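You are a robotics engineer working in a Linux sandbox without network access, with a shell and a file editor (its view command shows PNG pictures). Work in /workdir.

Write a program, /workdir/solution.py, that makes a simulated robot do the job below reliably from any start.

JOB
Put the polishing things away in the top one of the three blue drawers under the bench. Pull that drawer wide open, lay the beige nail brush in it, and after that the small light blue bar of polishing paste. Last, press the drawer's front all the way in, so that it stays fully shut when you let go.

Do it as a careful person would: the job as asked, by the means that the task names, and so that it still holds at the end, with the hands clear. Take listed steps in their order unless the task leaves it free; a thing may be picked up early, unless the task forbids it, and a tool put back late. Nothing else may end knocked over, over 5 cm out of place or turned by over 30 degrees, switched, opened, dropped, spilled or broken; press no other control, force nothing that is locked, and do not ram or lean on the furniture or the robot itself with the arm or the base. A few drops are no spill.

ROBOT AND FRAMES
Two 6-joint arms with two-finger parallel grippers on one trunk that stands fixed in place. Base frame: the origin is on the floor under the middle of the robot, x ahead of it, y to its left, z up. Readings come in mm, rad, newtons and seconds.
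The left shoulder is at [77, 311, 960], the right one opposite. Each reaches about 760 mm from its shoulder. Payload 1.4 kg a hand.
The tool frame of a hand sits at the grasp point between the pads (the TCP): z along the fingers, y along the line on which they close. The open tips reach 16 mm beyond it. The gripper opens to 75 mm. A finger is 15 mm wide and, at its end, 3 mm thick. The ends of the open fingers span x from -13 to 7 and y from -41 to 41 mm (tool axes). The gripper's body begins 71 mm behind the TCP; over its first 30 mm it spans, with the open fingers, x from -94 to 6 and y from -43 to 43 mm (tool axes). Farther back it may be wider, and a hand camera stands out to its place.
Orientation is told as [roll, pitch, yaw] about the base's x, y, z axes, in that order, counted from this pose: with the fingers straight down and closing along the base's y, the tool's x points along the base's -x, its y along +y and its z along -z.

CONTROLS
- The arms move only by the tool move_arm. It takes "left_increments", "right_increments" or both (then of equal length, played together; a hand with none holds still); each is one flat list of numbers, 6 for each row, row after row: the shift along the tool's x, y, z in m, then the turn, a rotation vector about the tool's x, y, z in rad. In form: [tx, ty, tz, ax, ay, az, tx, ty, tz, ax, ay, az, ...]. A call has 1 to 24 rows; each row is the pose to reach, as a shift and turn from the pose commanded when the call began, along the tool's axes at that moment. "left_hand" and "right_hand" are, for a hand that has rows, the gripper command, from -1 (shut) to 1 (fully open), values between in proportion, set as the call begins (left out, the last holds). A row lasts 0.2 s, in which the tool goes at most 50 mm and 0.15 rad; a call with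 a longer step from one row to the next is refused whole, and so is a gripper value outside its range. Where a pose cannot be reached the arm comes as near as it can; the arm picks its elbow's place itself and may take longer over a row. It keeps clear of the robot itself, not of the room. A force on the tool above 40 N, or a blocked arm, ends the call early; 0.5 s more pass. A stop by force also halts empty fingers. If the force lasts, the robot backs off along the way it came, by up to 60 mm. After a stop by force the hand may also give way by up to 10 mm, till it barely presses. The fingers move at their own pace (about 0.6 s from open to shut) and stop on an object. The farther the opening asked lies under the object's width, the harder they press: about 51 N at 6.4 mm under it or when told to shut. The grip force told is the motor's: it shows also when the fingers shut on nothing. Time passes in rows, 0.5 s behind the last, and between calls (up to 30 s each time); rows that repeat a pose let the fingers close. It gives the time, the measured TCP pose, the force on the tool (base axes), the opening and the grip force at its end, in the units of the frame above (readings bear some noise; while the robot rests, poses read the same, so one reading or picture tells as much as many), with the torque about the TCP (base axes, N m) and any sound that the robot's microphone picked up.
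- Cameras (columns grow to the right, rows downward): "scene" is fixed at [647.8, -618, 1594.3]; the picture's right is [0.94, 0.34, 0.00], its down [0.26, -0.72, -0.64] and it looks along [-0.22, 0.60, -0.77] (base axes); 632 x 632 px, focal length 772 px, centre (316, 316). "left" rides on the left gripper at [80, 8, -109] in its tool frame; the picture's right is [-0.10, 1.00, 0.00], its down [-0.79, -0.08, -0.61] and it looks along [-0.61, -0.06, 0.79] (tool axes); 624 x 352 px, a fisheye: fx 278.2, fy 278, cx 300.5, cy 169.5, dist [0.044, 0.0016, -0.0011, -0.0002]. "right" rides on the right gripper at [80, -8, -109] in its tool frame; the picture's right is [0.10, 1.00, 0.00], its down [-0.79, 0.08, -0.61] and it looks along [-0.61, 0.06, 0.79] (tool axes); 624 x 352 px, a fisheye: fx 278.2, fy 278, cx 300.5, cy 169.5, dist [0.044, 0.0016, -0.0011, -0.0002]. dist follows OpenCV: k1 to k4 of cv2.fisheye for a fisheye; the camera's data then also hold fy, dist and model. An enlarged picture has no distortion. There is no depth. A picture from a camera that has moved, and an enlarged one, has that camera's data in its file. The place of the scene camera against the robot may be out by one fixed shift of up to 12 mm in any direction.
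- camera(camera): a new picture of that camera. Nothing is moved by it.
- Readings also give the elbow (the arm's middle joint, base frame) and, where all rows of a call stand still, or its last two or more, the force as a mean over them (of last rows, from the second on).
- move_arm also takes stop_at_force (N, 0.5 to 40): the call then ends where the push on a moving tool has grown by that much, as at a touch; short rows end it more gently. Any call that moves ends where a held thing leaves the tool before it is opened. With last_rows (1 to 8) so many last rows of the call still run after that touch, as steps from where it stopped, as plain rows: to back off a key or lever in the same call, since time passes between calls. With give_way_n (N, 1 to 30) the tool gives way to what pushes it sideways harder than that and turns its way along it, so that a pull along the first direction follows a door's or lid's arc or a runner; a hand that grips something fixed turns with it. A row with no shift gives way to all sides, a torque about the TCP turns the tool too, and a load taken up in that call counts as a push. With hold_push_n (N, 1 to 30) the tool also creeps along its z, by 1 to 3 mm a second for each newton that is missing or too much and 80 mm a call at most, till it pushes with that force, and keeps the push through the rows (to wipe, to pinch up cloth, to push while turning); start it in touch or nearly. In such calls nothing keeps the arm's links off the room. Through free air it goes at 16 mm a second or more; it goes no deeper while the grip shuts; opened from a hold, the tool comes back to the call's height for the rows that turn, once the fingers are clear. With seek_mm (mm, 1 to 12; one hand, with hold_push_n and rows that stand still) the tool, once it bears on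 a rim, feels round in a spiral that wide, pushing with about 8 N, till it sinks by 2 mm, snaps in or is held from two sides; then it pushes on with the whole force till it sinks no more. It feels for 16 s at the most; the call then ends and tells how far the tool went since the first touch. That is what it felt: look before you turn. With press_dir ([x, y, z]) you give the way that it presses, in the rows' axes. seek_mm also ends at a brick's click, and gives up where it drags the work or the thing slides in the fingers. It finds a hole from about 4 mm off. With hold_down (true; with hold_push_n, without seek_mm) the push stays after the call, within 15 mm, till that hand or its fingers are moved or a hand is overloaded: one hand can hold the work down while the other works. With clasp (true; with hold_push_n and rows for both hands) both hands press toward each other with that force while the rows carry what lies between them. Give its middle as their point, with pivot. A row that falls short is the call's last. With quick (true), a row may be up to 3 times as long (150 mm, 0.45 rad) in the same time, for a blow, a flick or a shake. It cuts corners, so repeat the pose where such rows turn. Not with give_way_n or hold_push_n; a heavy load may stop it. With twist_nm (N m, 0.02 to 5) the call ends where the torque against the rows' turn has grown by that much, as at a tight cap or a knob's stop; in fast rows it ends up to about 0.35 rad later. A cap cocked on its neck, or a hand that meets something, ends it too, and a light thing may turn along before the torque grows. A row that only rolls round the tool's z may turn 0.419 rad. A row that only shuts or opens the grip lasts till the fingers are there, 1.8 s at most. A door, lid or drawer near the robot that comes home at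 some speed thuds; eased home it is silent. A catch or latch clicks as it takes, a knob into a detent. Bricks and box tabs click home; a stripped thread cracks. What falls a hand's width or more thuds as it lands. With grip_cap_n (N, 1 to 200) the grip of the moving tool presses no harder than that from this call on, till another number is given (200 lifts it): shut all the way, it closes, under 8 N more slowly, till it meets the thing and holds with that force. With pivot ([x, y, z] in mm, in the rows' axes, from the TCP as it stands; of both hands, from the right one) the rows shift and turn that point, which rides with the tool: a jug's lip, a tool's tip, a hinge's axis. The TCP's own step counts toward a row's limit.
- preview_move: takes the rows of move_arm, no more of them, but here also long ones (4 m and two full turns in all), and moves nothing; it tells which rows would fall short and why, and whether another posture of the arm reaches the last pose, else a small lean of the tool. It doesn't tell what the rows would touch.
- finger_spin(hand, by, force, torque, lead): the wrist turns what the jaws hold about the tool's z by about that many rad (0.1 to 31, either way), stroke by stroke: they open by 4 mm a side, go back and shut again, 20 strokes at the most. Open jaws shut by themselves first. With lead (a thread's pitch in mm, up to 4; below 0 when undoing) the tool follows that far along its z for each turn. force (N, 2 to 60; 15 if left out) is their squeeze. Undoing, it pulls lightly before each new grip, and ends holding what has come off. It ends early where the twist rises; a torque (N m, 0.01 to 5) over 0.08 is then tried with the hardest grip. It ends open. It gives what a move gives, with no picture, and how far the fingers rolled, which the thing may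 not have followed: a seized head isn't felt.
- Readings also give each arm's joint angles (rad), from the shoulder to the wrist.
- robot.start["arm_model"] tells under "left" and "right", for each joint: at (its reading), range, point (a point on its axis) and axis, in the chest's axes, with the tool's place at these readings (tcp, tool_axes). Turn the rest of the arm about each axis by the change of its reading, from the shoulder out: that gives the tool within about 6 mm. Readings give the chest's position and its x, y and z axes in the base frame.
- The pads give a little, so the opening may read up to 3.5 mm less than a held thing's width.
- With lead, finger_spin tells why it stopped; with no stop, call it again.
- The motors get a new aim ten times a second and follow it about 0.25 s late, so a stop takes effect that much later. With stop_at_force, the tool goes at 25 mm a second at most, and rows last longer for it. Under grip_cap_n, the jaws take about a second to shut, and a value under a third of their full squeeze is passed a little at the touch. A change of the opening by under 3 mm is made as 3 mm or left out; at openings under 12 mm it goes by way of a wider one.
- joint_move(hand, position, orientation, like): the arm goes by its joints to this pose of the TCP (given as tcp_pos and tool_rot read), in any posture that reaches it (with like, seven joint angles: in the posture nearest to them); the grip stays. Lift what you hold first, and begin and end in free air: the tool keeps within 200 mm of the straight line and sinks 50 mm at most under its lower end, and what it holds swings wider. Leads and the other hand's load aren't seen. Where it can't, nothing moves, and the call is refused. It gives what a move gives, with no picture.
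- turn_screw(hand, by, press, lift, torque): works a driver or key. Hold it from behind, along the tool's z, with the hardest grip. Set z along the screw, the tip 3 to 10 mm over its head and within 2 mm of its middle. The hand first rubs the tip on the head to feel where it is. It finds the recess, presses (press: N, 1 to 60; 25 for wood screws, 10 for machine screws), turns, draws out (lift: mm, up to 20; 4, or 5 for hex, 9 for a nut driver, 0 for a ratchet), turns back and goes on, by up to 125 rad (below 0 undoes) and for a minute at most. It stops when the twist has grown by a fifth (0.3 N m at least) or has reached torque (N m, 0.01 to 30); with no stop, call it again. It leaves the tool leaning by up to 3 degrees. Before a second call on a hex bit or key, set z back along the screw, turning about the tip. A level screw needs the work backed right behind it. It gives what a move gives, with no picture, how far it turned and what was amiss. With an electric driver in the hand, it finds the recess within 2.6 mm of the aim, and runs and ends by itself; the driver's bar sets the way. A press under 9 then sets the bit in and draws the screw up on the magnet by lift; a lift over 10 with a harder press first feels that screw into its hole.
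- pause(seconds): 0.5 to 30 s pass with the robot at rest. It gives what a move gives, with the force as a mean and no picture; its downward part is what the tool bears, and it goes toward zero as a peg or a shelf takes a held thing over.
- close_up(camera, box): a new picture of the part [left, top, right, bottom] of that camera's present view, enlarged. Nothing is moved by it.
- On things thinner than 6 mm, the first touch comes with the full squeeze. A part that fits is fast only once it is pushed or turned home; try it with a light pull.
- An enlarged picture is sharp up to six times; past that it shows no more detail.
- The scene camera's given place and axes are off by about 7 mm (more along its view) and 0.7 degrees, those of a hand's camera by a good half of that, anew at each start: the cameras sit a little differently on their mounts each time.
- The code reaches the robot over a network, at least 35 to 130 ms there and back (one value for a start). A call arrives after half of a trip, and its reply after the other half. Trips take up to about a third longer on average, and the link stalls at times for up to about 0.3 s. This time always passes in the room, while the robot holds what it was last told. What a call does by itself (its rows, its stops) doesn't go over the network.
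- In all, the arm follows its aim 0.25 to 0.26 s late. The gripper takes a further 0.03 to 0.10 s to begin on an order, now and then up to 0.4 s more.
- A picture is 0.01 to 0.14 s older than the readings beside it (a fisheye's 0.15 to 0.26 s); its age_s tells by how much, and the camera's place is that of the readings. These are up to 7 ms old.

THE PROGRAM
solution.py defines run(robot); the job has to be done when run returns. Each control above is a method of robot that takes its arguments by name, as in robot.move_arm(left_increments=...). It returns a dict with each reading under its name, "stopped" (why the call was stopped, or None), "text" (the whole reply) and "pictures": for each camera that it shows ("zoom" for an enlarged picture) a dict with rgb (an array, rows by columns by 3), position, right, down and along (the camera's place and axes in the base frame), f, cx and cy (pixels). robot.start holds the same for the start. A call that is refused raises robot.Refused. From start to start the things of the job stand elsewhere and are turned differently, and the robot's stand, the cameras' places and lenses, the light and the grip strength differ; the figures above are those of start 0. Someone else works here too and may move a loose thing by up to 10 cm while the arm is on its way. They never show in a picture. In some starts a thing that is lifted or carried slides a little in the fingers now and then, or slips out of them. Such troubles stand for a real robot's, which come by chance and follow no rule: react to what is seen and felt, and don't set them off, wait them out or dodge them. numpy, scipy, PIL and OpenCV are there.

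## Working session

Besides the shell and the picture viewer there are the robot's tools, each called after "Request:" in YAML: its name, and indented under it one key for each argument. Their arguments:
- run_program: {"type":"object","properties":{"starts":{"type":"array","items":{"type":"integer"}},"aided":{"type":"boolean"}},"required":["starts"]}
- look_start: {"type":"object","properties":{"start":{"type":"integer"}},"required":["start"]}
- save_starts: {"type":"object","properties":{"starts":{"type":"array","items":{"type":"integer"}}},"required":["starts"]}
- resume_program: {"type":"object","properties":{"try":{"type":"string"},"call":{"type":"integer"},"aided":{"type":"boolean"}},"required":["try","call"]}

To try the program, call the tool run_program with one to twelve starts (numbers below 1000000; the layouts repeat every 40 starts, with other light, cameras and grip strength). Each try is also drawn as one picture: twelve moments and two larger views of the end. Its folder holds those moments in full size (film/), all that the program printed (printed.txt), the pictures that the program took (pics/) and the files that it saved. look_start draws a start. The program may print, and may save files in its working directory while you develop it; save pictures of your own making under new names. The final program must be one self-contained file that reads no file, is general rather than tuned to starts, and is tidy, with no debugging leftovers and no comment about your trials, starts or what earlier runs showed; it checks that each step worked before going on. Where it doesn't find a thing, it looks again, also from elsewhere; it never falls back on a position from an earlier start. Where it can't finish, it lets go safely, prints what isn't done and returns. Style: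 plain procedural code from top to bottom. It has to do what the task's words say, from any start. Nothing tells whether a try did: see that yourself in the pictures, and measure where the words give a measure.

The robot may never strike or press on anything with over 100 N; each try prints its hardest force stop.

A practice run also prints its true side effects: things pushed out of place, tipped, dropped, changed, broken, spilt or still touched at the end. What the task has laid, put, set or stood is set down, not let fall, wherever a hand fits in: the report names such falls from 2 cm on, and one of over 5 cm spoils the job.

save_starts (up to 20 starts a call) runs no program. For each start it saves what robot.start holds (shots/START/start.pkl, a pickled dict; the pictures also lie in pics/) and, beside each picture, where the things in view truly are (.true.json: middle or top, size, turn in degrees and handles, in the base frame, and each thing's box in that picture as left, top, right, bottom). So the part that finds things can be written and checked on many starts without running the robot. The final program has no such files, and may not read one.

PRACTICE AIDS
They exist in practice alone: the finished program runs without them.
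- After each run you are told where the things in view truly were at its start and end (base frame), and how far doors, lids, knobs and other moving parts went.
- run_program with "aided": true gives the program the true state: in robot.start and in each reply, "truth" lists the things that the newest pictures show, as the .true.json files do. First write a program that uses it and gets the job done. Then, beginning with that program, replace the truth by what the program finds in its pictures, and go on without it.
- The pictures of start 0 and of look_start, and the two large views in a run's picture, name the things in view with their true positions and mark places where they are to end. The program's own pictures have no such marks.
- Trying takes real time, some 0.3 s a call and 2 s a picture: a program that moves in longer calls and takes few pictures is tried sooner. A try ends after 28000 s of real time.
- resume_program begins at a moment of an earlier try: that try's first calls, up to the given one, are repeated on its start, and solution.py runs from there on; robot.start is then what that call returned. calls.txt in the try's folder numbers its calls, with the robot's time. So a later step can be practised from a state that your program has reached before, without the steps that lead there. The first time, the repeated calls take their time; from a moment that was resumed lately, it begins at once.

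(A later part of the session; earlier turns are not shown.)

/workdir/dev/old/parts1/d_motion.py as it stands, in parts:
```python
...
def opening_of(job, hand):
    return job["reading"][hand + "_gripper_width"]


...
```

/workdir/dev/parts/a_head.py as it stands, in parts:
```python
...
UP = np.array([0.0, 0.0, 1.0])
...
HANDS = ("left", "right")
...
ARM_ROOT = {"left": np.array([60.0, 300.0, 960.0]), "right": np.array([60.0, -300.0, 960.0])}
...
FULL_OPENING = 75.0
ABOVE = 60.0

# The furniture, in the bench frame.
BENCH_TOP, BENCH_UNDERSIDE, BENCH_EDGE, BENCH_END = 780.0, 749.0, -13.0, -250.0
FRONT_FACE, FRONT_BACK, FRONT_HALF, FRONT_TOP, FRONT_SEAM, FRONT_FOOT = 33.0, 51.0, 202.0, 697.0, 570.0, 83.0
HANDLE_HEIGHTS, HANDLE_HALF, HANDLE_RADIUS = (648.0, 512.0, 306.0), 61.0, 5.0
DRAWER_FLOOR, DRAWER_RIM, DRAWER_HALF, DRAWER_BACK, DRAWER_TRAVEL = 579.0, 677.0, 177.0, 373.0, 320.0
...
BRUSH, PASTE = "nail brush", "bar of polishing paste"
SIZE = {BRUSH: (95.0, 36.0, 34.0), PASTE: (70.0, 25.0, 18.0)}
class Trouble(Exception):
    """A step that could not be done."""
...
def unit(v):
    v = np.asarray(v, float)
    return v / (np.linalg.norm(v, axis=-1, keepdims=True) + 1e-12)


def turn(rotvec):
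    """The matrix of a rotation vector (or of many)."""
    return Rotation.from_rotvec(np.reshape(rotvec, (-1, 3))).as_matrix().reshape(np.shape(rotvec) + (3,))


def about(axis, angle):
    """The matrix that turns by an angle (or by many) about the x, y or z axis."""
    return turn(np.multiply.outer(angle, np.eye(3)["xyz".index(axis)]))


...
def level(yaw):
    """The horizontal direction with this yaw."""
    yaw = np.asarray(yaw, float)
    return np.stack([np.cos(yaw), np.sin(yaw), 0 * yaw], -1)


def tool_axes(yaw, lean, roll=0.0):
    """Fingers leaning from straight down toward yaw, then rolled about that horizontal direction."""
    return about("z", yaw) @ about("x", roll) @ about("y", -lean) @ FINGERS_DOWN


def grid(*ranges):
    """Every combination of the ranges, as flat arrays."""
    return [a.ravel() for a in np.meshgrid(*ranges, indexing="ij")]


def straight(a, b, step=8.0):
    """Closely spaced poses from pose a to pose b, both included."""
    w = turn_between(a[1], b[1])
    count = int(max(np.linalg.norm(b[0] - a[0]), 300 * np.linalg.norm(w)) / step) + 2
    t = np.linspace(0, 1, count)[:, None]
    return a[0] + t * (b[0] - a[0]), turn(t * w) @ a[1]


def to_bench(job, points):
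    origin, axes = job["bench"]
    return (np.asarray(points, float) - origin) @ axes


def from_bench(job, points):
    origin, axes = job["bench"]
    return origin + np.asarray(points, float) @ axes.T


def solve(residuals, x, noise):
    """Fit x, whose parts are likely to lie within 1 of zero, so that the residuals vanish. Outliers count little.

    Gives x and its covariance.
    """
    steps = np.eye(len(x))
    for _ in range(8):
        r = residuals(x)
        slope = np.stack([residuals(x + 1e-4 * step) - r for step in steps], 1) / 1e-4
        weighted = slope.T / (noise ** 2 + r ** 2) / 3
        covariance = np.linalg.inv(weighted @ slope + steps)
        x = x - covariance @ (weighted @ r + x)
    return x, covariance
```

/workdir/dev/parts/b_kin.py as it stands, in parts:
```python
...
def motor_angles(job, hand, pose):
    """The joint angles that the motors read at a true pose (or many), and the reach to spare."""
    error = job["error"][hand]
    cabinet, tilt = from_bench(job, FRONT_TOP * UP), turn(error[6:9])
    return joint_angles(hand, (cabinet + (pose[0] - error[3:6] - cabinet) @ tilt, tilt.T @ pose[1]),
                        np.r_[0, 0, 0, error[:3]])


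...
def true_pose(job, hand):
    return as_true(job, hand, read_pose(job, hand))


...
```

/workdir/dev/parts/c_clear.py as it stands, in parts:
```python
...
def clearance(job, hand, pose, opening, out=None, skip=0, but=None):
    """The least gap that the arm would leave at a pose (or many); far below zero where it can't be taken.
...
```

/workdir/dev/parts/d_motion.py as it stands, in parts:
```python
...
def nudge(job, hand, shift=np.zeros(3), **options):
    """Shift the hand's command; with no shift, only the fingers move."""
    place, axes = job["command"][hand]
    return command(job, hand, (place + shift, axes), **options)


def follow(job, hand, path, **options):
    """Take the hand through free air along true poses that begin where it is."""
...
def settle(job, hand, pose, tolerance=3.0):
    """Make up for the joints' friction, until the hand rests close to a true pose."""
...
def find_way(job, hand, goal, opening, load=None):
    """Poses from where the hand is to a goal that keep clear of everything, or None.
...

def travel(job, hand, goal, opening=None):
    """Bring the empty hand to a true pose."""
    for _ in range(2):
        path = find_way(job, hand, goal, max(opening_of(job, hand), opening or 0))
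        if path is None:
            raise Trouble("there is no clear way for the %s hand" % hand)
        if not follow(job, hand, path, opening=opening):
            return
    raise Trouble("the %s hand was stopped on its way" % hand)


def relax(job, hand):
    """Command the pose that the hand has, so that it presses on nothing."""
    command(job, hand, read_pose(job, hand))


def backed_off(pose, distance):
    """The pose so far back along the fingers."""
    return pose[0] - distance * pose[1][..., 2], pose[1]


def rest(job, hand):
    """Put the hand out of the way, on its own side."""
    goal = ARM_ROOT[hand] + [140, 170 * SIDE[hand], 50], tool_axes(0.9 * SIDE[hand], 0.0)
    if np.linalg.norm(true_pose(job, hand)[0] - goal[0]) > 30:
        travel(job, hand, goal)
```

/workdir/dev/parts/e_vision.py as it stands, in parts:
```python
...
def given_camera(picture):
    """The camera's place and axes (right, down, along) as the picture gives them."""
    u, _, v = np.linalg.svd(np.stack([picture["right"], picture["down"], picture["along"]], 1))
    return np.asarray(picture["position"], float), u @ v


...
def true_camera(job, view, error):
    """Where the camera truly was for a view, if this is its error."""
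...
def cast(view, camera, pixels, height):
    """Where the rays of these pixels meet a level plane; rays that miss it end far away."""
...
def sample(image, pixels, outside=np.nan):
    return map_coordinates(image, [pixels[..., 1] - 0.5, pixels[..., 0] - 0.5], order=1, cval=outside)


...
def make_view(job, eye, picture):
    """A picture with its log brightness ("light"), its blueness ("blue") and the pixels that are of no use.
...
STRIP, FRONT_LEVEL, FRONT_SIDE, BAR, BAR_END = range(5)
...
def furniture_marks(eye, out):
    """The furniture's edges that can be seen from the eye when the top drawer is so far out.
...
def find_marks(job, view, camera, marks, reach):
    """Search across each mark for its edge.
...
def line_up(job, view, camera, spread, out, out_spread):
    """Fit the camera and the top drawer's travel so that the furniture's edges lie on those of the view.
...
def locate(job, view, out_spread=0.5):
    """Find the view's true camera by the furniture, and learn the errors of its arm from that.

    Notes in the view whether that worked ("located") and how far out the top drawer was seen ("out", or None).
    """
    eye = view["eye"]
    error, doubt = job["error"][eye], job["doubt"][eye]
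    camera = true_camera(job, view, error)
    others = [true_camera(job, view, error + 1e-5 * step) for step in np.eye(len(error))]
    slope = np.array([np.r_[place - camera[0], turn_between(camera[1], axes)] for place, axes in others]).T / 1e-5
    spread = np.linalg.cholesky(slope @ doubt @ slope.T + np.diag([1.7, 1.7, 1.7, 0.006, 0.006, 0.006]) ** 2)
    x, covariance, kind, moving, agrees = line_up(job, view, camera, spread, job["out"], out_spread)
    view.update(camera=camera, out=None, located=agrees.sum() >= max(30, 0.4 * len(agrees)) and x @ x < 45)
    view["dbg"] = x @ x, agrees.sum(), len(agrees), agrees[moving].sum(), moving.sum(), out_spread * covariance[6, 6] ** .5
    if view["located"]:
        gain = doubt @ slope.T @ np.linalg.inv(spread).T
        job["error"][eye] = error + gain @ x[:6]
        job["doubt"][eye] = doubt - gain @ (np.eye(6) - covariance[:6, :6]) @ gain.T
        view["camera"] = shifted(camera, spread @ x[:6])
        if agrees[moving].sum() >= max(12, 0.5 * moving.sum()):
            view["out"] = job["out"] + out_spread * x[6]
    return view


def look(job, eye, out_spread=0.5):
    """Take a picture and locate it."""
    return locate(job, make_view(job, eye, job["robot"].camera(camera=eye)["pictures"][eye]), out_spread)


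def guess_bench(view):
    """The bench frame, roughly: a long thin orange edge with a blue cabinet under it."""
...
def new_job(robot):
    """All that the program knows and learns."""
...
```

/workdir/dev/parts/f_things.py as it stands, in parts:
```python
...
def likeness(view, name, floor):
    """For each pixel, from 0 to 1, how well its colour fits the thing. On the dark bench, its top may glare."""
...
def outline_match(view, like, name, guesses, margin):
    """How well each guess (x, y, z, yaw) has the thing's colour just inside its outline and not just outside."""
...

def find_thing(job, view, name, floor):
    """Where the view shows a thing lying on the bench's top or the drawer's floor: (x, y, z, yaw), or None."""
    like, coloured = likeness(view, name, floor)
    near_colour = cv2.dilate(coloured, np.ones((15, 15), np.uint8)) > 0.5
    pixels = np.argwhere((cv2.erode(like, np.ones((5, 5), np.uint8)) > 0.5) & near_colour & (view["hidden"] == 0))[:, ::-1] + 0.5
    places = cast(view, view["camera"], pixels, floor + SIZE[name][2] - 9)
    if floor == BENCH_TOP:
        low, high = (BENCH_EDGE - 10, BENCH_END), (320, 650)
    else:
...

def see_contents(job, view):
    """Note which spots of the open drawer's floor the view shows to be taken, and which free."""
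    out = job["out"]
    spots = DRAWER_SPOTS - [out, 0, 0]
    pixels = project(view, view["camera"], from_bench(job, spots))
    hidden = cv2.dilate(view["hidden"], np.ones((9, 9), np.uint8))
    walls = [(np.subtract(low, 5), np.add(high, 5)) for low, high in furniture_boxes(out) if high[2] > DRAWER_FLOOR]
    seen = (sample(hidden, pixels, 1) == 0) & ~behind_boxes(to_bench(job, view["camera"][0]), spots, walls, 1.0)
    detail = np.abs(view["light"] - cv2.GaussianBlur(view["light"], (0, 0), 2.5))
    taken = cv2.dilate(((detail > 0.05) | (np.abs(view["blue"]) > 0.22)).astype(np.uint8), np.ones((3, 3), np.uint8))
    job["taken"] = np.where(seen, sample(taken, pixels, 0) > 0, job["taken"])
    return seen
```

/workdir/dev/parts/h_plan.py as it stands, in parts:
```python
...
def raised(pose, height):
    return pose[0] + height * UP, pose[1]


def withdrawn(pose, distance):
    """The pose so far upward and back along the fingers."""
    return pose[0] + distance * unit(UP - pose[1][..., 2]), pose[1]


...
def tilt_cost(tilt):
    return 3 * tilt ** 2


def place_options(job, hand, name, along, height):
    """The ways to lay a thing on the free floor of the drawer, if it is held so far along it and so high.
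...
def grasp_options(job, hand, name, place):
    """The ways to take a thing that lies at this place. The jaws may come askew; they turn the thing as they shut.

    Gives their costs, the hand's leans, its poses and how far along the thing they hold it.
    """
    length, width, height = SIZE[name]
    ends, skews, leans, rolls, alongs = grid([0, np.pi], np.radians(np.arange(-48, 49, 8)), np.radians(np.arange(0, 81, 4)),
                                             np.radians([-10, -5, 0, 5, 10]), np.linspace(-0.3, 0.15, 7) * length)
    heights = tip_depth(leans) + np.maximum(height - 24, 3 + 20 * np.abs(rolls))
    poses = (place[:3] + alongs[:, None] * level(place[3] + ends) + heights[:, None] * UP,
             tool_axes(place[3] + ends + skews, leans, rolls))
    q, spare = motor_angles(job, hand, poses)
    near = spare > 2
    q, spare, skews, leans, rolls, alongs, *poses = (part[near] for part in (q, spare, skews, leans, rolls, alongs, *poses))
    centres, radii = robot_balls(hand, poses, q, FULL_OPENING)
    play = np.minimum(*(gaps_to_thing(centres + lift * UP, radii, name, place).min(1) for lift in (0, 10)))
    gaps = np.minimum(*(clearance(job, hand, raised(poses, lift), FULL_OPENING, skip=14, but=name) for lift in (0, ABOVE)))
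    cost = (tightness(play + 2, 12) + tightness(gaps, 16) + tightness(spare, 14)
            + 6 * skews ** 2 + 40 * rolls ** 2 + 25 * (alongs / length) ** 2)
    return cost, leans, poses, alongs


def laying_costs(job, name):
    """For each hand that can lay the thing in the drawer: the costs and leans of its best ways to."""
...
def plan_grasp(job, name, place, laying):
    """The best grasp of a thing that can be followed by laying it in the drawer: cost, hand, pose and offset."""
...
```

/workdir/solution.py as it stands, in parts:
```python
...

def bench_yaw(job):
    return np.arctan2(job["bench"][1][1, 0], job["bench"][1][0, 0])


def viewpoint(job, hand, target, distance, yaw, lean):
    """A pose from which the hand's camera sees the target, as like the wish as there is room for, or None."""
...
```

```bash
cd /workdir; python3 - <<'E'
p='dev/parts/f_things.py';s=open(p).read()
i=s.index("def find_thing(");j=s.index("def see_contents(")
s=s[:i]+'''def fit_thing(view, like, name, guess):
    """Refine a guess at a thing's place. Gives how well its outline then matches, and the place."""
    chance = np.random.default_rng(0)
    sight, best = unit(guess[:3] - view["camera"][0]), guess
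    for size in (6.0, 4.0, 3.0, 2.0, 1.3, 0.8, 0.5):
        steps = chance.normal(0, size, (250, 5))
        tries = best + np.c_[steps[:, :3] * [0.6, 0.6, 0.3] + steps[:, 4:] * sight, 0.025 * steps[:, 3]]
        scores = outline_match(view, like, name, tries, size) - 0.0015 * (tries[:, 2] - guess[2]) ** 2
        best = tries[np.argsort(scores)[-12:]].mean(0)
    return outline_match(view, like, name, best[None], 2.0)[0], best


def find_thing(job, view, name, floor):
    """Where the view shows a thing lying on the bench's top or the drawer's floor: (x, y, z, yaw), or None."""
    like, coloured = likeness(view, name, floor)
    solid = cv2.erode(like, np.ones((5, 5), np.uint8)) > 0.5
    near_colour = cv2.dilate(coloured, np.ones((15, 15), np.uint8)) > 0.5
    pixels = np.argwhere(solid & near_colour & (view["hidden"] == 0))[:, ::-1] + 0.5
    places = cast(view, view["camera"], pixels, floor + SIZE[name][2] - 9)
    if floor == BENCH_TOP:
        low, high = (BENCH_EDGE - 10, BENCH_END), (320, 650)
    else:
        low, high = (FRONT_BACK - job["out"], -DRAWER_HALF), (DRAWER_BACK - job["out"], DRAWER_HALF)
    flat = to_bench(job, places)[:, :2]
    places = np.unique(np.round(places[((flat > low) & (flat < high)).all(1), :2] / 7), axis=0) * 7
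    if not len(places):
        return None
    which, yaws = grid(np.random.default_rng(0).permutation(len(places))[:900], np.radians(np.arange(0, 180, 20)))
    guesses = np.c_[places[which], 0 * yaws + floor, yaws]
    rough = outline_match(view, like, name, guesses, 6.0)
    found = []
    for _ in range(3):
        guess = guesses[np.argmax(rough)]
        rough[np.linalg.norm(guesses[:, :2] - guess[:2], axis=1) < 40] = -1
        found.append(fit_thing(view, like, name, guess))
    score, best = max(found, key=lambda pair: pair[0])
    DEBUG("find", view["eye"], name[:4], floor, np.array(sorted(100 * f[0] for f in found)[::-1]), to_bench(job, best[:3]), np.degrees([best[3] - bench_yaw(job)]))
    return best if score > (0.65 if floor == BENCH_TOP else 0.5) else None


'''+s[j:]
s=s.replace('''    job["taken"] = np.where(seen, sample(taken, pixels, 0) > 0, job["taken"])
    return seen
''','''    job["taken"] = np.where(seen, sample(taken, pixels, 0) > 0, job["taken"])
''')
s='\n'+s.strip('\n')+'\n'
open(p,'w').write(s)

p='dev/parts/e_vision.py';s=open(p).read()
s=s.replace('''    view["dbg"] = x @ x, agrees.sum(), len(agrees), agrees[moving].sum(), moving.sum(), out_spread * covariance[6, 6] ** .5
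''','''    front = moving & (kind < BAR)
    DEBUG("locate", eye, view["located"], np.array([x @ x, agrees.sum(), len(agrees), agrees[front].sum(), front.sum(), job["out"] + out_spread * x[6], out_spread * covariance[6, 6] ** .5]))
''')
s=s.replace('''        if agrees[moving].sum() >= max(12, 0.5 * moving.sum()):
''','''        front = moving & (kind < BAR)
        if agrees[moving].sum() >= 12 and agrees[front].sum() >= 0.4 * front.sum():
''')
s=s.replace('''def look(job, eye, out_spread=0.5):
    """Take a picture and locate it."""
    return locate(job, make_view(job, eye, job["robot"].camera(camera=eye)["pictures"][eye]), out_spread)
''','''def take_view(job, eye):
    return make_view(job, eye, job["robot"].camera(camera=eye)["pictures"][eye])


def look(job, eye):
    """Take a picture and locate it. Where the drawer is open, its travel is less sure."""
    return locate(job, take_view(job, eye), 0.5 + job["out"] / 100)
''')
open(p,'w').write(s)

p='dev/parts/a_head.py';s=open(p).read()
s=s.replace('''def solve(''','''def bench_yaw(job):
    return np.arctan2(job["bench"][1][1, 0], job["bench"][1][0, 0])


def solve(''')
open(p,'w').write(s)
E
cat > dev/parts/g_drawer.py <<'E'

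# ------------------------------------------------------------ getting ready

def make_room(job, hand):
    """Put the other hand out of this one's way."""
    rest(job, HANDS[1 - HANDS.index(hand)])


def viewpoint(job, hand, target, distance, yaw, lean):
    """A pose from which the hand's camera sees the target, as like the wish as there is room for, or None."""
    farther, aside, leans = grid([0.85, 1.0, 1.2, 1.5, 1.9, 2.4], np.arange(-1.6, 1.61, 0.16), np.arange(0.0, 1.11, 0.1))
    axes = tool_axes(yaw + aside, leans)
    ray = axes @ unit([-0.33, 0, 1])
    poses = target - distance * farther[:, None] * ray - axes @ job["mount"][hand][0], axes
    gaps = clearance(job, hand, poses, FULL_OPENING)
    cost = aside ** 2 + 3 * (leans - lean) ** 2 + 2 * np.log(farther) ** 2 + 0.05 * np.maximum(35 - gaps, 0)
    best = np.argmin(cost + 100 * (gaps < 18) + 100 * (motor_angles(job, hand, poses)[1] < 8))
    return (poses[0][best], axes[best]) if gaps[best] >= 18 else None


def aim_at(job, hand, target, distance, yaw, lean):
    """Take the hand's camera to where it sees the target. Tells whether it got there."""
    pose = viewpoint(job, hand, target, distance, yaw, lean)
    if pose is None:
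        return False
    make_room(job, hand)
    return travel(job, hand, pose, FULL_OPENING)


def find_bench(job):
    """Find the bench in the scene camera's picture."""
    for _ in range(3):
        view = take_view(job, "scene")
        job["bench"] = guess_bench(view)
        if job["bench"] is not None:
            camera, spread = given_camera(view), np.diag([25, 25, 7, 0.006, 0.006, 0.015])
            shift = spread @ line_up(job, view, camera, spread, 0.0, 0.5)[0][:6]
            back = turn(-shift[5] * UP)
            job["bench"] = camera[0] + back @ (job["bench"][0] - camera[0] - shift[:3] * [1, 1, 0]), back @ job["bench"][1]
            return locate(job, view)
    raise Trouble("the blue drawers were not found")


def learn_arm(job, hand):
    """Look at the drawers from several sides, to learn where the hand truly is. Tells whether they were seen."""
    located = 0
    for aside, lean in ((-0.6, 0.7), (0.6, 0.7), (0.0, 0.35), (0.0, 0.8), (-0.3, 0.5), (0.3, 0.5)):
        if located < 3 and aim_at(job, hand, from_bench(job, HANDLE_HEIGHTS[0] * UP), 290, bench_yaw(job) + aside, lean):
            located += look(job, hand)["located"]
    return located > 0


# --------------------------------------------------------------- the drawer

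def slide_poses(job, way, outs):
    """The hand's poses at the drawer's front for these travels of the drawer.

    A way is: where along the front, how high, how far out, the side that the gripper's body lies on,
    its swivel, and its tilt below level with the drawer shut, half out and out.
    """
    aside, height, depth, side, swivel, shut, half, wide = (np.asarray(part, float)[..., None] for part in way)
    t = np.clip(outs / DRAWER_TRAVEL, 0, 1)
    tilt = shut + (half - shut) * np.minimum(2 * t, 1) + (wide - half) * np.maximum(2 * t - 1, 0)
    axes = job["bench"][1] @ about("y", tilt) @ about("z", swivel) @ about("x", side * np.pi / 2) @ about("y", np.pi / 2)
    return from_bench(job, np.stack(np.broadcast_arrays(depth - outs, aside, height), -1)), axes


def slide_pose(job, way, out):
    places, axes = slide_poses(job, way, np.array([out]))
    return places[0], axes[0]


def plan_slide(job, asides, height, depth, opening):
    """The hand and the way that have most room to move the drawer over its whole travel."""
    ways = np.array(grid(asides, [height], [depth], [-1, 1], np.radians([-30, -15, 0, 15, 30]), np.radians([20, 30, 40]),
                         np.radians([20, 35, 50, 65]), np.radians([35, 50, 65, 80])))
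    ways = ways[:, (ways[5] <= ways[6] + 0.1) & (ways[6] <= ways[7])]
    outs = np.linspace(0, DRAWER_TRAVEL + 10, 7)
    places, axes = slide_poses(job, ways, outs)
    best = -np.inf, None, None
    for hand in HANDS:
        gaps = [clearance(job, hand, (places[:, k], axes[:, k]), opening, out, skip=14) for k, out in enumerate(outs)]
        gaps += [clearance(job, hand, backed_off((places[:, k], axes[:, k]), 70), opening, outs[k], skip=14) for k in (0, -1)]
        gaps, spare = np.min(gaps, 0), motor_angles(job, hand, (places, axes))[1].min(1)
        score = (np.minimum(gaps, 28) + 0.5 * np.minimum(spare, 25) - 1000 * (gaps <= 0)
                 - 8 * np.abs(ways[4]) - 5 * (ways[7] - ways[5]) - 8 * np.abs(ways[5] - 0.55))
        k = np.argmax(score)
        DEBUG("slide", hand, ways[:4, k], np.degrees(ways[4:, k]), "gap", gaps[k].round(), "spare", spare[k].round())
        if gaps[k] > 0 and score[k] > best[0]:
            best = score[k], hand, ways[:, k]
    if best[1] is None:
        raise Trouble("the top drawer is out of reach")
    return best[1:]


def drawer_seen(job, eye):
    """Take a picture and note how far out it shows the top drawer. Tells whether it did show that."""
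    view = take_view(job, eye)
    camera = true_camera(job, view, job["error"][eye])
    outs = np.arange(0, DRAWER_TRAVEL + 1, 8.0)
    marks = [furniture_marks(to_bench(job, camera[0]), out) for out in outs]
    votes = [(find_marks(job, view, camera, m, 6)[0] & m[4]).sum() for m in marks]
    guess = outs[np.argmax(votes * np.where(np.abs(outs - job["out"]) < 25, 1, 0.6))]
    DEBUG("votes", guess, votes)
    if locate(dict(job, out=guess), view, 12.0)["out"] is None:
        return False
    job["out"] = float(np.clip(view["out"], 0, DRAWER_TRAVEL))
    return True


def measure_drawer(job, hand):
    """See how far out the top drawer is: from where the hand is, or else from elsewhere."""
    if drawer_seen(job, hand) or drawer_seen(job, "scene"):
        return True
    for aside, lean in ((0.0, 0.3), (-0.6, 0.5), (0.6, 0.5)):
        front = from_bench(job, [-job["out"], 0, HANDLE_HEIGHTS[0]])
        if aim_at(job, hand, front, 300, bench_yaw(job) + aside, lean) and drawer_seen(job, hand):
            return True
    return False


def bear_on(job, hand, direction, force, far_enough):
    """Ease the hand along a direction until it has got far enough along it, or has stalled with this force."""
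    stalled = 0
    for _ in range(25):
        before = true_pose(job, hand)[0] @ direction
        felt = np.array(job["reading"][hand + "_wrist_force"], float)
        push = -felt @ direction
        DEBUG("bear", to_bench(job, true_pose(job, hand)[0]), felt @ job["bench"][1], OUT(job))
        if before > far_enough or (stalled >= 2 and push > force) or stalled > force / 2.5:
            return
        if nudge(job, hand, 5 * direction + np.clip(0.2 * (felt + push * direction), -3, 3), step=2.5):
            return
        stalled = stalled + 1 if true_pose(job, hand)[0] @ direction - before < 1.5 else 0


def pull_handle(job, hand, way):
    """Take the top handle, pull it out as far as it goes and let go of it."""
    outward = -job["bench"][1][:, 0]
    grasp = slide_pose(job, way, job["out"])
    follow(job, hand, straight(true_pose(job, hand), backed_off(grasp, 30)), step=15, opening=36)
    settle(job, hand, backed_off(grasp, 30))
    nudge(job, hand, grasp[0] - true_pose(job, hand)[0], step=10)
    settle(job, hand, grasp)
    nudge(job, hand, opening=0, grip_cap_n=200)
    DEBUG("grip", opening_of(job, hand), to_bench(job, true_pose(job, hand)[0]))
    if 6 < opening_of(job, hand) < 14:
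        if not follow(job, hand, slide_poses(job, way, np.linspace(job["out"], DRAWER_TRAVEL + 5, 60)), step=12):
            bear_on(job, hand, outward, 25, slide_pose(job, way, DRAWER_TRAVEL - 4)[0] @ outward)
        job["out"] = float(np.clip(-to_bench(job, true_pose(job, hand)[0])[0], 0, DRAWER_TRAVEL))
    relax(job, hand)
    nudge(job, hand, opening=28)
    nudge(job, hand, -70 * true_pose(job, hand)[1][:, 2], step=15)


def open_drawer(job):
    """Pull the top drawer wide open."""
    hand, way = plan_slide(job, [0.0], HANDLE_HEIGHTS[0], 0.0, 20)
    make_room(job, hand)
    for _ in range(5):
        if travel(job, hand, backed_off(slide_pose(job, way, job["out"]), 70), FULL_OPENING):
            look(job, hand)
            pull_handle(job, hand, way)
        if measure_drawer(job, hand) and job["out"] > DRAWER_TRAVEL - 20:
            return
    raise Trouble("the top drawer did not come wide open")


def shut_drawer(job):
    """Press the top drawer's front all the way in, with the fingertips."""
    job["things"].clear()
    job["taken"][:] = False
    hand, way = plan_slide(job, [-115.0, 115.0], 645.0, FRONT_FACE - 13, 0)
    make_room(job, hand)
    inward = job["bench"][1][:, 0]
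    for force in (20, 28, 32, 32):
        start, slow = job["out"] + 25, min(job["out"] + 24, 50)
        if not travel(job, hand, backed_off(slide_pose(job, way, start), 70), 0):
            continue
        stopped = (follow(job, hand, straight(true_pose(job, hand), slide_pose(job, way, start)), step=20)
                   or follow(job, hand, slide_poses(job, way, np.linspace(start, slow, 60)), step=12)
                   or follow(job, hand, slide_poses(job, way, np.linspace(slow, 10, 10)), step=3))
        if not stopped:
            bear_on(job, hand, inward, force, slide_pose(job, way, -20.0)[0] @ inward)
        job["out"] = float(np.clip(way[2] - to_bench(job, true_pose(job, hand)[0])[0], 0, DRAWER_TRAVEL))
        relax(job, hand)
        nudge(job, hand, -70 * true_pose(job, hand)[1][:, 2], step=15)
        if measure_drawer(job, hand) and job["out"] < 2.5:
            return
    raise Trouble("the top drawer was not seen to stay fully shut")
E
cat > dev/parts/i_move.py <<'E'

# ------------------------------------------------------- moving the things

def lean_of(pose):
    return np.arccos(-pose[1][2, 2])


def yaw_of(pose):
    """The horizontal direction of the fingers, square to the line on which they close."""
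    return np.arctan2(-pose[1][0, 1], pose[1][1, 1])


def floor_of(place):
    return BENCH_TOP if place[2] > FRONT_TOP else DRAWER_FLOOR


def note_things(job, view, name):
    """Note the things that a view shows. Tells whether this one was among them."""
    found = {}
    for floor in (DRAWER_FLOOR, BENCH_TOP):
        for each in SIZE:
            place = find_thing(job, view, each, floor)
            if place is not None:
                found[each] = place
    job["things"].update(found)
    return name in found


def aim_into_drawer(job, hand):
    middle = from_bench(job, [(FRONT_BACK + DRAWER_BACK) / 2 - job["out"], 0, DRAWER_FLOOR])
    return aim_at(job, hand, middle, 330, bench_yaw(job), 0.1)


def seek(job, name):
    """Find a thing on the bench or in the drawer: with the scene camera, or else with the hands' cameras."""
    for hand in HANDS:
        rest(job, hand)
    if note_things(job, look(job, "scene"), name):
        return
    for aside in (100, 300, None, -100, 480):
        target = from_bench(job, [90, aside or 0, BENCH_TOP])
        for hand in sorted(HANDS, key=lambda h: np.linalg.norm(target - ARM_ROOT[h])):
            aimed = aim_at(job, hand, target, 300, bench_yaw(job), 0.6) if aside else aim_into_drawer(job, hand)
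            if aimed and note_things(job, look(job, hand), name):
                return
    raise Trouble("the %s was not found" % name)


def look_closely(job, hand, name, yaw, lean):
    """Look at a thing from nearby, with the hand held much as it will take it. Tells whether it was seen."""
    target = job["things"][name][:3] + SIZE[name][2] / 2 * UP
    return aim_at(job, hand, target, 210, yaw, min(lean, 0.9)) and note_things(job, look(job, hand), name)


def still_there(job, hand, name):
    """Check from just above a thing that it lies where it was seen. Gives how far off it is, or None."""
    place, view = job["things"][name], look(job, hand)
    score, seen = fit_thing(view, likeness(view, name, floor_of(place))[0], name, place)
    DEBUG("still", round(score, 2), (seen - place)[:3] @ job["bench"][1], np.degrees([seen[3] - place[3]]))
    if score < 0.45 or np.linalg.norm((seen - place)[:3]) > 15 or abs(seen[3] - place[3]) > 0.25:
        return None
    return (seen - place)[:3]


def holds(job, hand, name):
    return SIZE[name][1] - 11 < opening_of(job, hand) < SIZE[name][1] + 4


def let_go(job, hand, opening, way_out):
    """Open the fingers without a jerk and take them off the thing."""
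    relax(job, hand)
    nudge(job, hand, opening=opening)
    follow(job, hand, straight(true_pose(job, hand), way_out), step=12)


def pick_up(job, hand, name, grasp):
    """From above a thing, go down, grip it and lift it. Tells whether it is then held."""
    hover = raised(grasp, 32)
    follow(job, hand, straight(true_pose(job, hand), hover), step=10)
    settle(job, hand, hover, 2.0)
    nudge(job, hand, grasp[0] - true_pose(job, hand)[0], step=7)
    settle(job, hand, grasp, 2.0)
    DEBUG("down", (true_pose(job, hand)[0] - grasp[0]) @ job["bench"][1], job["reading"][hand + "_wrist_force"])
    if true_pose(job, hand)[0][2] < grasp[0][2] + 8:
        nudge(job, hand, opening=0, grip_cap_n=GRIP)
        nudge(job, hand)
    DEBUG("gripped", opening_of(job, hand), job["reading"][hand + "_grasp_force"], TRUTH(job, hand, name))
    if holds(job, hand, name):
        follow(job, hand, straight(true_pose(job, hand), raised(grasp, 45)), step=10)
    DEBUG("lifted", opening_of(job, hand), TRUTH(job, hand, name))
    if holds(job, hand, name):
        return True
    let_go(job, hand, FULL_OPENING, raised(grasp, ABOVE + 20))
    return False


def lowering(name, pose, along, height, tilt):
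    """Poses that lay a tilted thing flat: its low end touches first, and it then swivels between the pads."""
    ahead = np.sign(tilt) * level(yaw_of(pose))
    reach = SIZE[name][0] / 2 - np.sign(tilt) * along
    angles = np.linspace(abs(tilt), 0, 12)[:, None]
    back = reach - reach * np.cos(angles) + height * np.sin(angles)
    rise = reach * np.sin(angles) + height * np.cos(angles) - height
    return pose[0] + back * ahead + rise * UP, np.repeat(pose[1][None], len(angles), 0)


def lay_in_drawer(job, hand, name, grasp, along):
    """Carry the thing in the hand to a free place in the drawer and set it down. Tells whether it stayed in hand."""
    length, width, thickness = SIZE[name]
    height = grasp[0][2] - job["things"].pop(name)[2]
    spine = (np.linspace(-0.5, 0.5, 4)[:, None] * (length - width) - along) * level(yaw_of(grasp))
    load = (spine + (thickness / 2 - height) * UP) @ grasp[1], np.hypot(width, thickness) / 2
    cost, leans, poses, places = place_options(job, hand, name, along, height)
    cost = cost + tilt_cost(leans - lean_of(grasp))
    for k in np.argsort(cost)[:min(np.isfinite(cost).sum(), 40):10]:
        pose = poses[0][k], poses[1][k]
        arc = lowering(name, pose, along, height, lean_of(grasp) - leans[k])
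        touch = arc[0][0], pose[1]
        path = find_way(job, hand, withdrawn(touch, 35), width, load)
        DEBUG("place", cost[k].round(1), to_bench(job, places[k, :3]), np.degrees([places[k, 3] - bench_yaw(job), leans[k]]), path is not None)
        if path is not None and not follow(job, hand, path, step=22):
            follow(job, hand, straight(true_pose(job, hand), raised(touch, 10)), step=8)
            settle(job, hand, raised(touch, 10))
            DEBUG("over", opening_of(job, hand), TRUTH(job, hand, name))
            if not holds(job, hand, name):
                return False
            follow(job, hand, tuple(np.concatenate([[a], b]) for a, b in zip(true_pose(job, hand), arc)), step=5)
            settle(job, hand, raised(pose, -2), 2.0)
            DEBUG("laid", opening_of(job, hand), (true_pose(job, hand)[0] - pose[0]) @ job["bench"][1], job["reading"][hand + "_wrist_force"], TRUTH(job, hand, name))
            let_go(job, hand, width + 22, withdrawn(pose, 70))
            job["things"][name] = places[k]
            return True
        if not holds(job, hand, name):
            return False
    raise Trouble("there is no clear way to lay the %s in the drawer" % name)


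def put_away(job, name):
    """Take a thing from wherever it lies and lay it in the open drawer."""
    seen = False
    for _ in range(12):
        if not seen:
            seek(job, name)
        laying = laying_costs(job, name)
        cost, hand, grasp, along = plan_grasp(job, name, job["things"][name], laying)
        if hand is None:
            raise Trouble("the %s is out of reach" % name)
        seen = look_closely(job, hand, name, yaw_of(grasp), lean_of(grasp))
        if not seen:
            continue
        cost, hand, grasp, along = plan_grasp(job, name, job["things"][name], {hand: laying[hand]})
        if hand is None or not travel(job, hand, raised(grasp, ABOVE), FULL_OPENING):
            continue
        DEBUG("grasp", hand, cost.round(1), "lean, skew", np.degrees([lean_of(grasp), (yaw_of(grasp) - job["things"][name][3] + np.pi / 2) % np.pi - np.pi / 2]), along.round())
        if still_there(job, hand, name) is None:
            continue
        if not pick_up(job, hand, name, grasp):
            continue
        seen = False
        if lay_in_drawer(job, hand, name, grasp, along):
            view = look(job, hand)
            DEBUG("after", TRUTH(job, hand, name))
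            if note_things(job, view, name) and floor_of(job["things"][name]) == DRAWER_FLOOR:
                return
            seek(job, name)
            if floor_of(job["things"][name]) == DRAWER_FLOOR:
                return
    raise Trouble("the %s could not be put in the drawer" % name)


def run(robot):
    job = new_job(robot)
    find_bench(job)
    for hand in HANDS:
        rest(job, hand)
    for hand in HANDS:
        learn_arm(job, hand)
    open_drawer(job)
    for hand in sorted(HANDS, key=lambda h: np.linalg.norm(job["bench"][0] - ARM_ROOT[h])):
        if aim_into_drawer(job, hand):
            see_contents(job, look(job, hand))
            break
    put_away(job, BRUSH)
    put_away(job, PASTE)
    shut_drawer(job)
    for hand in HANDS:
        rest(job, hand)
E
python3 - <<'E'
p='/workdir/dev/parts/a_head.py';s=open(p).read()
s=s.replace("ABOVE = 60.0","ABOVE = 60.0\nGRIP = 20.0")
open(p,'w').write(s)
p='/workdir/dev/parts/d_motion.py';s=open(p).read()
i=s.index("def travel(");j=s.index("def relax(")
s=s[:i]+'''def travel(job, hand, goal, opening=None):
    """Bring the empty hand to a true pose. Tells whether it got there."""
    for _ in range(2):
        path = find_way(job, hand, goal, max(opening_of(job, hand), opening or 0))
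        if path is None:
            DEBUG("NO WAY", hand, to_bench(job, true_pose(job, hand)[0]), to_bench(job, goal[0]))
            return False
        if not follow(job, hand, path, opening=opening):
            return True
    return False


'''+s[j:]
s=s.replace('''    if np.linalg.norm(true_pose(job, hand)[0] - goal[0]) > 30:
        travel(job, hand, goal)''','''    if np.linalg.norm(true_pose(job, hand)[0] - goal[0]) > 30 and not travel(job, hand, goal):
        raise Trouble("the %s hand has no clear way back" % hand)''')
open(p,'w').write(s)
p='/workdir/dev/parts/h_plan.py';s=open(p).read()
s=s.replace('''    gaps = np.minimum(*(clearance(job, hand, raised(poses, lift), FULL_OPENING, skip=14, but=name) for lift in (0, ABOVE)))
''','''    gaps = np.minimum(clearance(job, hand, poses, FULL_OPENING, skip=14, but=name),
                      clearance(job, hand, raised(poses, ABOVE), FULL_OPENING, but=name))
''')
open(p,'w').write(s)
E
cat > dev/logwrap.py <<'E'

import pickle as _pickle, time as _time, copy as _copy
_W=[None]
def DEBUG(*a): print('%3d'%(len(_W[0].log)-1),*a)
_NAME={BRUSH:'nail brush',PASTE:'polishing paste bar'}
def _truth(job): return {t['name']:t for t in job['reading'].get('truth',[])}
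def OUT(job): return _truth(job).get('top drawer',{}).get('now','')
def TRUTH(job,hand,name):
    t=_truth(job).get(_NAME[name])
    if not t: return ''
    d=[u for u in job['robot'].start['truth'] if u['name']=='top drawer'][0];n=unit(-np.array(d['axis']));B=np.stack([n,np.cross(UP,n),UP],1);o=np.array(d['handles'][0])*[1,1,0]
    c=(np.array(t['centre'])-o)@B
    return 'true %s rel %s yaw-tool %.0f tilt %s z %s'%(c,(from_bench(job,c)-true_pose(job,hand)[0])@about('z',yaw_of(true_pose(job,hand))),(t['yaw']-np.degrees(yaw_of(true_pose(job,hand)))+90)%180-90,t['tilt'],t['foot_top_z'])
class _Logged:
    def __init__(s,robot):
        s._r=robot;s.start=robot.start;s.Refused=robot.Refused;s.log=[dict(robot.start,call='start',args={})];s.notes=[]
    def __getattr__(s,n):
        f=getattr(s._r,n)
        def g(**kw):
            r=f(**kw);d=dict(r,call=n,args=kw);s.log.append(d)
            if r.get('stopped'): print('!! [call %d %s stopped: %s]'%(len(s.log)-1,n,r['stopped']))
            for k in r:
                if 'sound' in k or 'heard' in k: print('!! [call %d %s: %s]'%(len(s.log)-1,k,r[k]))
            return r
        return g
    def note(s,**kw): s.notes.append(dict(kw,at=len(s.log)-1))
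_run=run
_locate=locate
def locate(job,view,out_spread=0.5):
    job['robot'].note(kind='locate',job=_copy.deepcopy({k:v for k,v in job.items() if k not in('robot','reading','mount votes')}),eye=view['eye'],out_spread=out_spread)
    return _locate(job,view,out_spread)
def run(robot):
    import io,contextlib,traceback
    w=_W[0]=_Logged(robot);np.set_printoptions(precision=1,suppress=True,linewidth=200,legacy='1.25')
    buf=io.StringIO()
    try:
        with contextlib.redirect_stdout(buf): _run(w)
    except Exception: buf.write('!! '+traceback.format_exc()[-900:].replace('\n','\n!! '))
    finally:
        _pickle.dump((w.log,w.notes),open('log.pkl','wb'));open('debug.txt','w').write(buf.getvalue())
        print('\n'.join(l[:220] for l in buf.getvalue().splitlines() if l.startswith('!!') or not l[:3].strip().isdigit())[-1800:],'calls',len(w.log))
E
cat >> dev/env.py <<'E'
VERBOSE=[False]
def DEBUG(*a):
    if VERBOSE[0]: print(*a)
def OUT(job): return ''
def TRUTH(*a): return ''
E
dev/build.sh dev/logwrap.py; python3 -c "import solution"; python3 dev/t16.py | head -8
```

```text
 0 nail right cost  1.4 lean  72 skew  -8 roll   0 along -14 gap  16 spare  14 | place  0.6 lean  48 at [-38. -60.] -15 0.2s 0.1s
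 0 bar  right cost  1.1 lean  60 skew -16 roll   0 along  -5 gap  17 spare  13 | place  0.1 lean  41 at [-194.  -60.] -90 0.2s 0.3s
 1 nail left  cost  7.1 lean  76 skew  32 roll   0 along -21 gap  11 spare  13 | place  2.9 lean  48 at [-182.  -60.] -75 0.2s 0.1s
 1 bar  left  cost  7.7 lean  68 skew  16 roll   0 along   0 gap  18 spare  13 | place  6.8 lean  48 at [-86.  72.] -15 0.1s 0.1s
 2 nail right cost  4.5 lean  64 skew -32 roll   0 along -21 gap  19 spare  13 | place  0.0 lean  41 at [-38. -60.] 0 0.2s 0.1s
 2 bar  left  cost  2.0 lean  52 skew  32 roll   0 along   0 gap  19 spare  19 | place  0.1 lean  41 at [-182.  -60.] -75 0.2s 0.1s
 3 nail right cost  0.5 lean  60 skew  -8 roll   0 along   0 gap  54 spare  20 | place  0.4 lean  48 at [-50. -60.] -15 0.1s 0.3s
 3 bar  right cost  1.2 lean  64 skew  -8 roll   0 along -10 gap  18 spare  14 | place  0.3 lean  41 at [-206.  -60.] -105 0.2s 0.4s
```

Request:
run_program:
  starts: [0,9]
  aided: true

```text
start 0: the program ran to its end; ended at 192 s after 104 calls; force stops 0; side effects: none; picture: runs/007_start0/film.png
truly, at the start (base frame, mm): top drawer middle [771.0, 114.0, 612.0], slid to 0.0 (shut 0.0, open 320.0); nail brush middle [675.0, 105.0, 797.0], turned -119.0 degrees; polishing paste bar middle [419.0, 258.0, 789.0], turned -64.0 degrees; torch head middle [361.0, 746.0, 917.0], turned -65.0 degrees; alcohol torch middle [361.0, 746.0, 844.0], turned -65.0 degrees; wax stick middle [520.0, 723.0, 785.0], turned -72.0 degrees; wax spatula middle [498.0, 753.0, 790.0], turned -85.0 degrees; lower wax rim middle [363.0, 841.0, 805.0], turned 7.0 degrees; wax stick middle [533.0, 731.0, 786.0], turned -75.0 degrees; lower jaw cast middle [362.0, 846.0, 792.0], turned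 7.0 degrees
truly, at the end (base frame, mm): top drawer middle [771.0, 114.0, 612.0], slid to -0.0 (shut 0.0, open 320.0); polishing paste bar middle [802.0, 54.0, 588.0], turned 149.0 degrees; torch head middle [361.0, 746.0, 917.0], turned -65.0 degrees; alcohol torch middle [361.0, 746.0, 844.0], turned -65.0 degrees; lower wax rim middle [363.0, 841.0, 805.0], turned 7.0 degrees
truly, parts that move: top drawer slides from 0 (shut) to 320 (open) mm: 0 at the start, 0 to 318 on the way, -0 at the end; middle drawer slides from 0 (shut) to 320 (open) mm: 0 at the start, 0 to 0 on the way, 0 at the end; kitchen scale tare button slides from 0 (shut) to 2 (open) mm: -0 at the start, -0 to -0 on the way, -0 at the end; curing box door turns from 0 (shut) to 115 (open) degrees: 0 at the start, 0 to 0 on the way, 0 at the end; start button slides from 0 (shut) to 3 (open) mm: -0 at the start, -0 to -0 on the way, -0 at the end
!! [call 96 heard: thud] calls 105

start 9: the program ran to its end; ended at 173 s after 97 calls; force stops 0; side effects: none; picture: runs/007_start9/film.png
truly, at the start (base frame, mm): top drawer middle [776.0, -115.0, 612.0], slid to 0.0 (shut 0.0, open 320.0); nail brush middle [718.0, -81.0, 797.0], turned 168.0 degrees; polishing paste bar middle [670.0, 133.0, 789.0], turned 162.0 degrees
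truly, at the end (base frame, mm): top drawer middle [776.0, -115.0, 612.0], slid to -0.0 (shut 0.0, open 320.0)
truly, parts that move: top drawer slides from 0 (shut) to 320 (open) mm: 0 at the start, 0 to 311.6 on the way, -0 at the end; middle drawer slides from 0 (shut) to 320 (open) mm: 0 at the start, 0 to 0 on the way, 0 at the end; kitchen scale tare button slides from 0 (shut) to 2 (open) mm: -0 at the start, -0 to -0 on the way, -0 at the end; curing box door turns from 0 (shut) to 115 (open) degrees: 0 at the start, 0 to 0 on the way, 0 at the end; start button slides from 0 (shut) to 3 (open) mm: -0 at the start, -0 to -0 on the way, -0 at the end
!! [call 85 heard: thud] calls 98
```

```bash
cd /workdir; grep -v "votes\|find .* 579.0" runs/007_start0/debug.txt | cut -c1-210
```

```text
  1 locate scene True [  1.3 223.  262.   10.   13.   -0.4   0.4]
  5 locate left True [  1.7  89.  106.   33.   35.   -0.    0.5]
  7 locate left True [  3.4 119.  125.   44.   45.   -0.1   0.5]
  9 locate left True [  1.2 112.  130.   37.   40.   -0.2   0.4]
 12 locate right True [  1.   98.  108.   39.   41.   -0.1   0.5]
 14 locate right True [  3.8 124.  159.   39.   39.   -0.3   0.4]
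 16 locate right True [  2.8 154.  162.   40.   40.   -0.2   0.4]
 16 slide left [  0. 648.   0.   1.] [-30.  30.  35.  80.] gap -141.0 spare -41.0
 16 slide right [  0. 648.   0.   1.] [ 0. 30. 35. 35.] gap 40.0 spare 22.0
 18 locate right True [  5.1 108.  136.   17.   19.   -0.1   0.4]
 22 grip 9.6 [  1.2  -1.5 649.9]
 24 bear [-320.5   -3.2  647.3] [ 5.1  0.3 -0.6] 317.8
 28 locate right True [  6.5  97.  125.   12.   24.  320.8   1.7]
 30 locate right True [  5.6  40.   44.    0.    0.  320.    3.7]
 32 locate scene True [  0.5  86.  215.    1.   61.  318.5   2.9]
 32 find scene nail 780.0 [68.1 38.8 33.9] [107.6  70.8 782.6] [12.7]
 32 find scene bar  780.0 [22.  22.  21.8] [ 30.3 343.2 780.1] [-46.8]
 34 locate right False [  1.    2.    2.    0.    0.  320.    3.7]
 34 find right nail 780.0 [99.2 76.7 73.9] [108.3  60.6 783.1] [16.3]
 34 find right bar  780.0 [66.  27.6 19.2] [ 35.9 360.8 781.1] [71.7]
 35 grasp right 1.9 lean, skew [ 68. -16.] -14.0
 36 locate right False [  0.3   1.   12.    1.   12.  321.1   3.2]
 36 still 0.77 [-1.  -3.9  0.9] [-0.7]
 39 down [-0.3 -0.8  0.7] [-5.8, -3.1, 2.6]
 41 gripped 35.6 18.8 true [101.8  58.  797. ] rel [ 5.9  3.8 -7.6] yaw-tool -0 tilt 0 z [780.0, 814.0]
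 42 lifted 35.6 true [ 96.9  58.7 821. ] rel [ 6.4  2.6 -9.5] yaw-tool -0 tilt 2 z [802.0, 839.0]
 42 place 0.7 [-208.  -72.  579.] [-105.   41.] True
 46 over 35.6 true [-205.8  -77.1  629. ] rel [ 2.9  3.2 -5.7] yaw-tool 0 tilt 27 z [592.0, 666.0]
 50 laid 35.6 [ 2.9 -2.1  2.7] [0.2, 0.5, 7.1] true [-200.8  -67.9  596. ] rel [ 7.1  2.6 -5.2] yaw-tool 0 tilt 1 z [579.0, 613.0]
 54 locate right False [  2.9   8.   34.    3.   10.  319.2   3.7]
 54 after true [-200.1  -68.6  596. ] rel [ 29.9  10.6 -62.8] yaw-tool -0 tilt 0 z [579.0, 613.0]
 56 locate scene True [  0.5  86.  215.    1.   61.  318.5   2.8]
 56 find scene nail 780.0 [42.  20.  19.4] [308.  172.9 779.7] [95.6]
 56 find scene bar  780.0 [22.1 18.8 18.8] [ 21.5 332.6 779.3] [71.6]
 58 locate left True [  1.8  30.   36.    0.    0.  320.    3.7]
 58 find left nail 780.0 [60.  51.3 42.5] [284.3 376.9 780. ] [-7.1]
 58 find left bar  780.0 [81.4 39.4 33.5] [ 30.9 352.2 780.3] [70.9]
 62 locate right False [  2.3  18.   49.    0.    0.  320.    3.7]
 62 find right nail 780.0 [81.6 71.9 68. ] [272.1 410.8 781.9] [101.7]
 62 find right bar  780.0 [99.9 38.2 34.8] [ 33.6 354.9 785.5] [72.2]
 63 grasp right 1.8 lean, skew [ 56.1 -16. ] -5.0
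 64 locate right False [  0.3   8.   53.    0.   12.  320.    3.7]
 64 still 0.8 [ 0.2  2.6 -1. ] [-0.6]
 71 down [2.2 0.7 4.2] [9.7, 10.3, 2.2]
 73 gripped 24.8 19.3 true [ 33.2 350.  790. ] rel [  0.8  -0.1 -13.2] yaw-tool -0 tilt 5 z [780.0, 801.0]
 74 lifted 24.8 true [ 29.7 347.9 815. ] rel [ -0.1  -0.6 -15.7] yaw-tool -0 tilt 4 z [804.0, 826.0]
 74 place 0.2 [-172.  -60.  579.] [-75.  41.] True
 80 over 24.8 true [-175.4  -60.8  593. ] rel [ 1.6  3.1 -9.9] yaw-tool 0 tilt 9 z [579.0, 608.0]
 84 laid 24.8 [ 6.7 -4.2  4.2] [-4.0, -1.1, 9.8] true [-164.8  -62.9  590. ] rel [ 4.2  0.8 -9.4] yaw-tool -1 tilt 3 z [579.0, 601.0]
 88 locate right False [  0.8   3.   18.    1.   15.  318.8   3.4]
 88 after true [-164.   -63.6  588. ] rel [ 33.6   8.8 -66.7] yaw-tool -1 tilt 0 z [579.0, 597.0]
 88 slide left [115. 645.  20.   1.] [-30.  30.  35.  80.] gap 11.0 spare 73.0
 88 slide right [115. 645.  20.  -1.] [ 0. 30. 35. 65.] gap 25.0 spare 41.0
 94 bear [ -0.3 111.8 633.9] [-12.5  -0.1   8.1] 22.2
 95 bear [  4.3 111.4 634.7] [-8.  -0.2  3.7] 18.2
!! [call 96 heard: thud]
 96 bear [ 15.4 112.7 643.9] [-1.8  0.8  1.4] 0.1
 97 bear [ 21.5 112.1 650.1] [-8.7  0.4  6.6] -0.0
 98 bear [ 21.7 111.7 647. ] [-17.    1.7   9.6] -0.0
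 99 bear [ 21.9 110.3 643.1] [-21.    2.5  13.4] -0.0
102 locate right True [ 3.5 84.  98.  14.  14.  -1.7  1.3]
```

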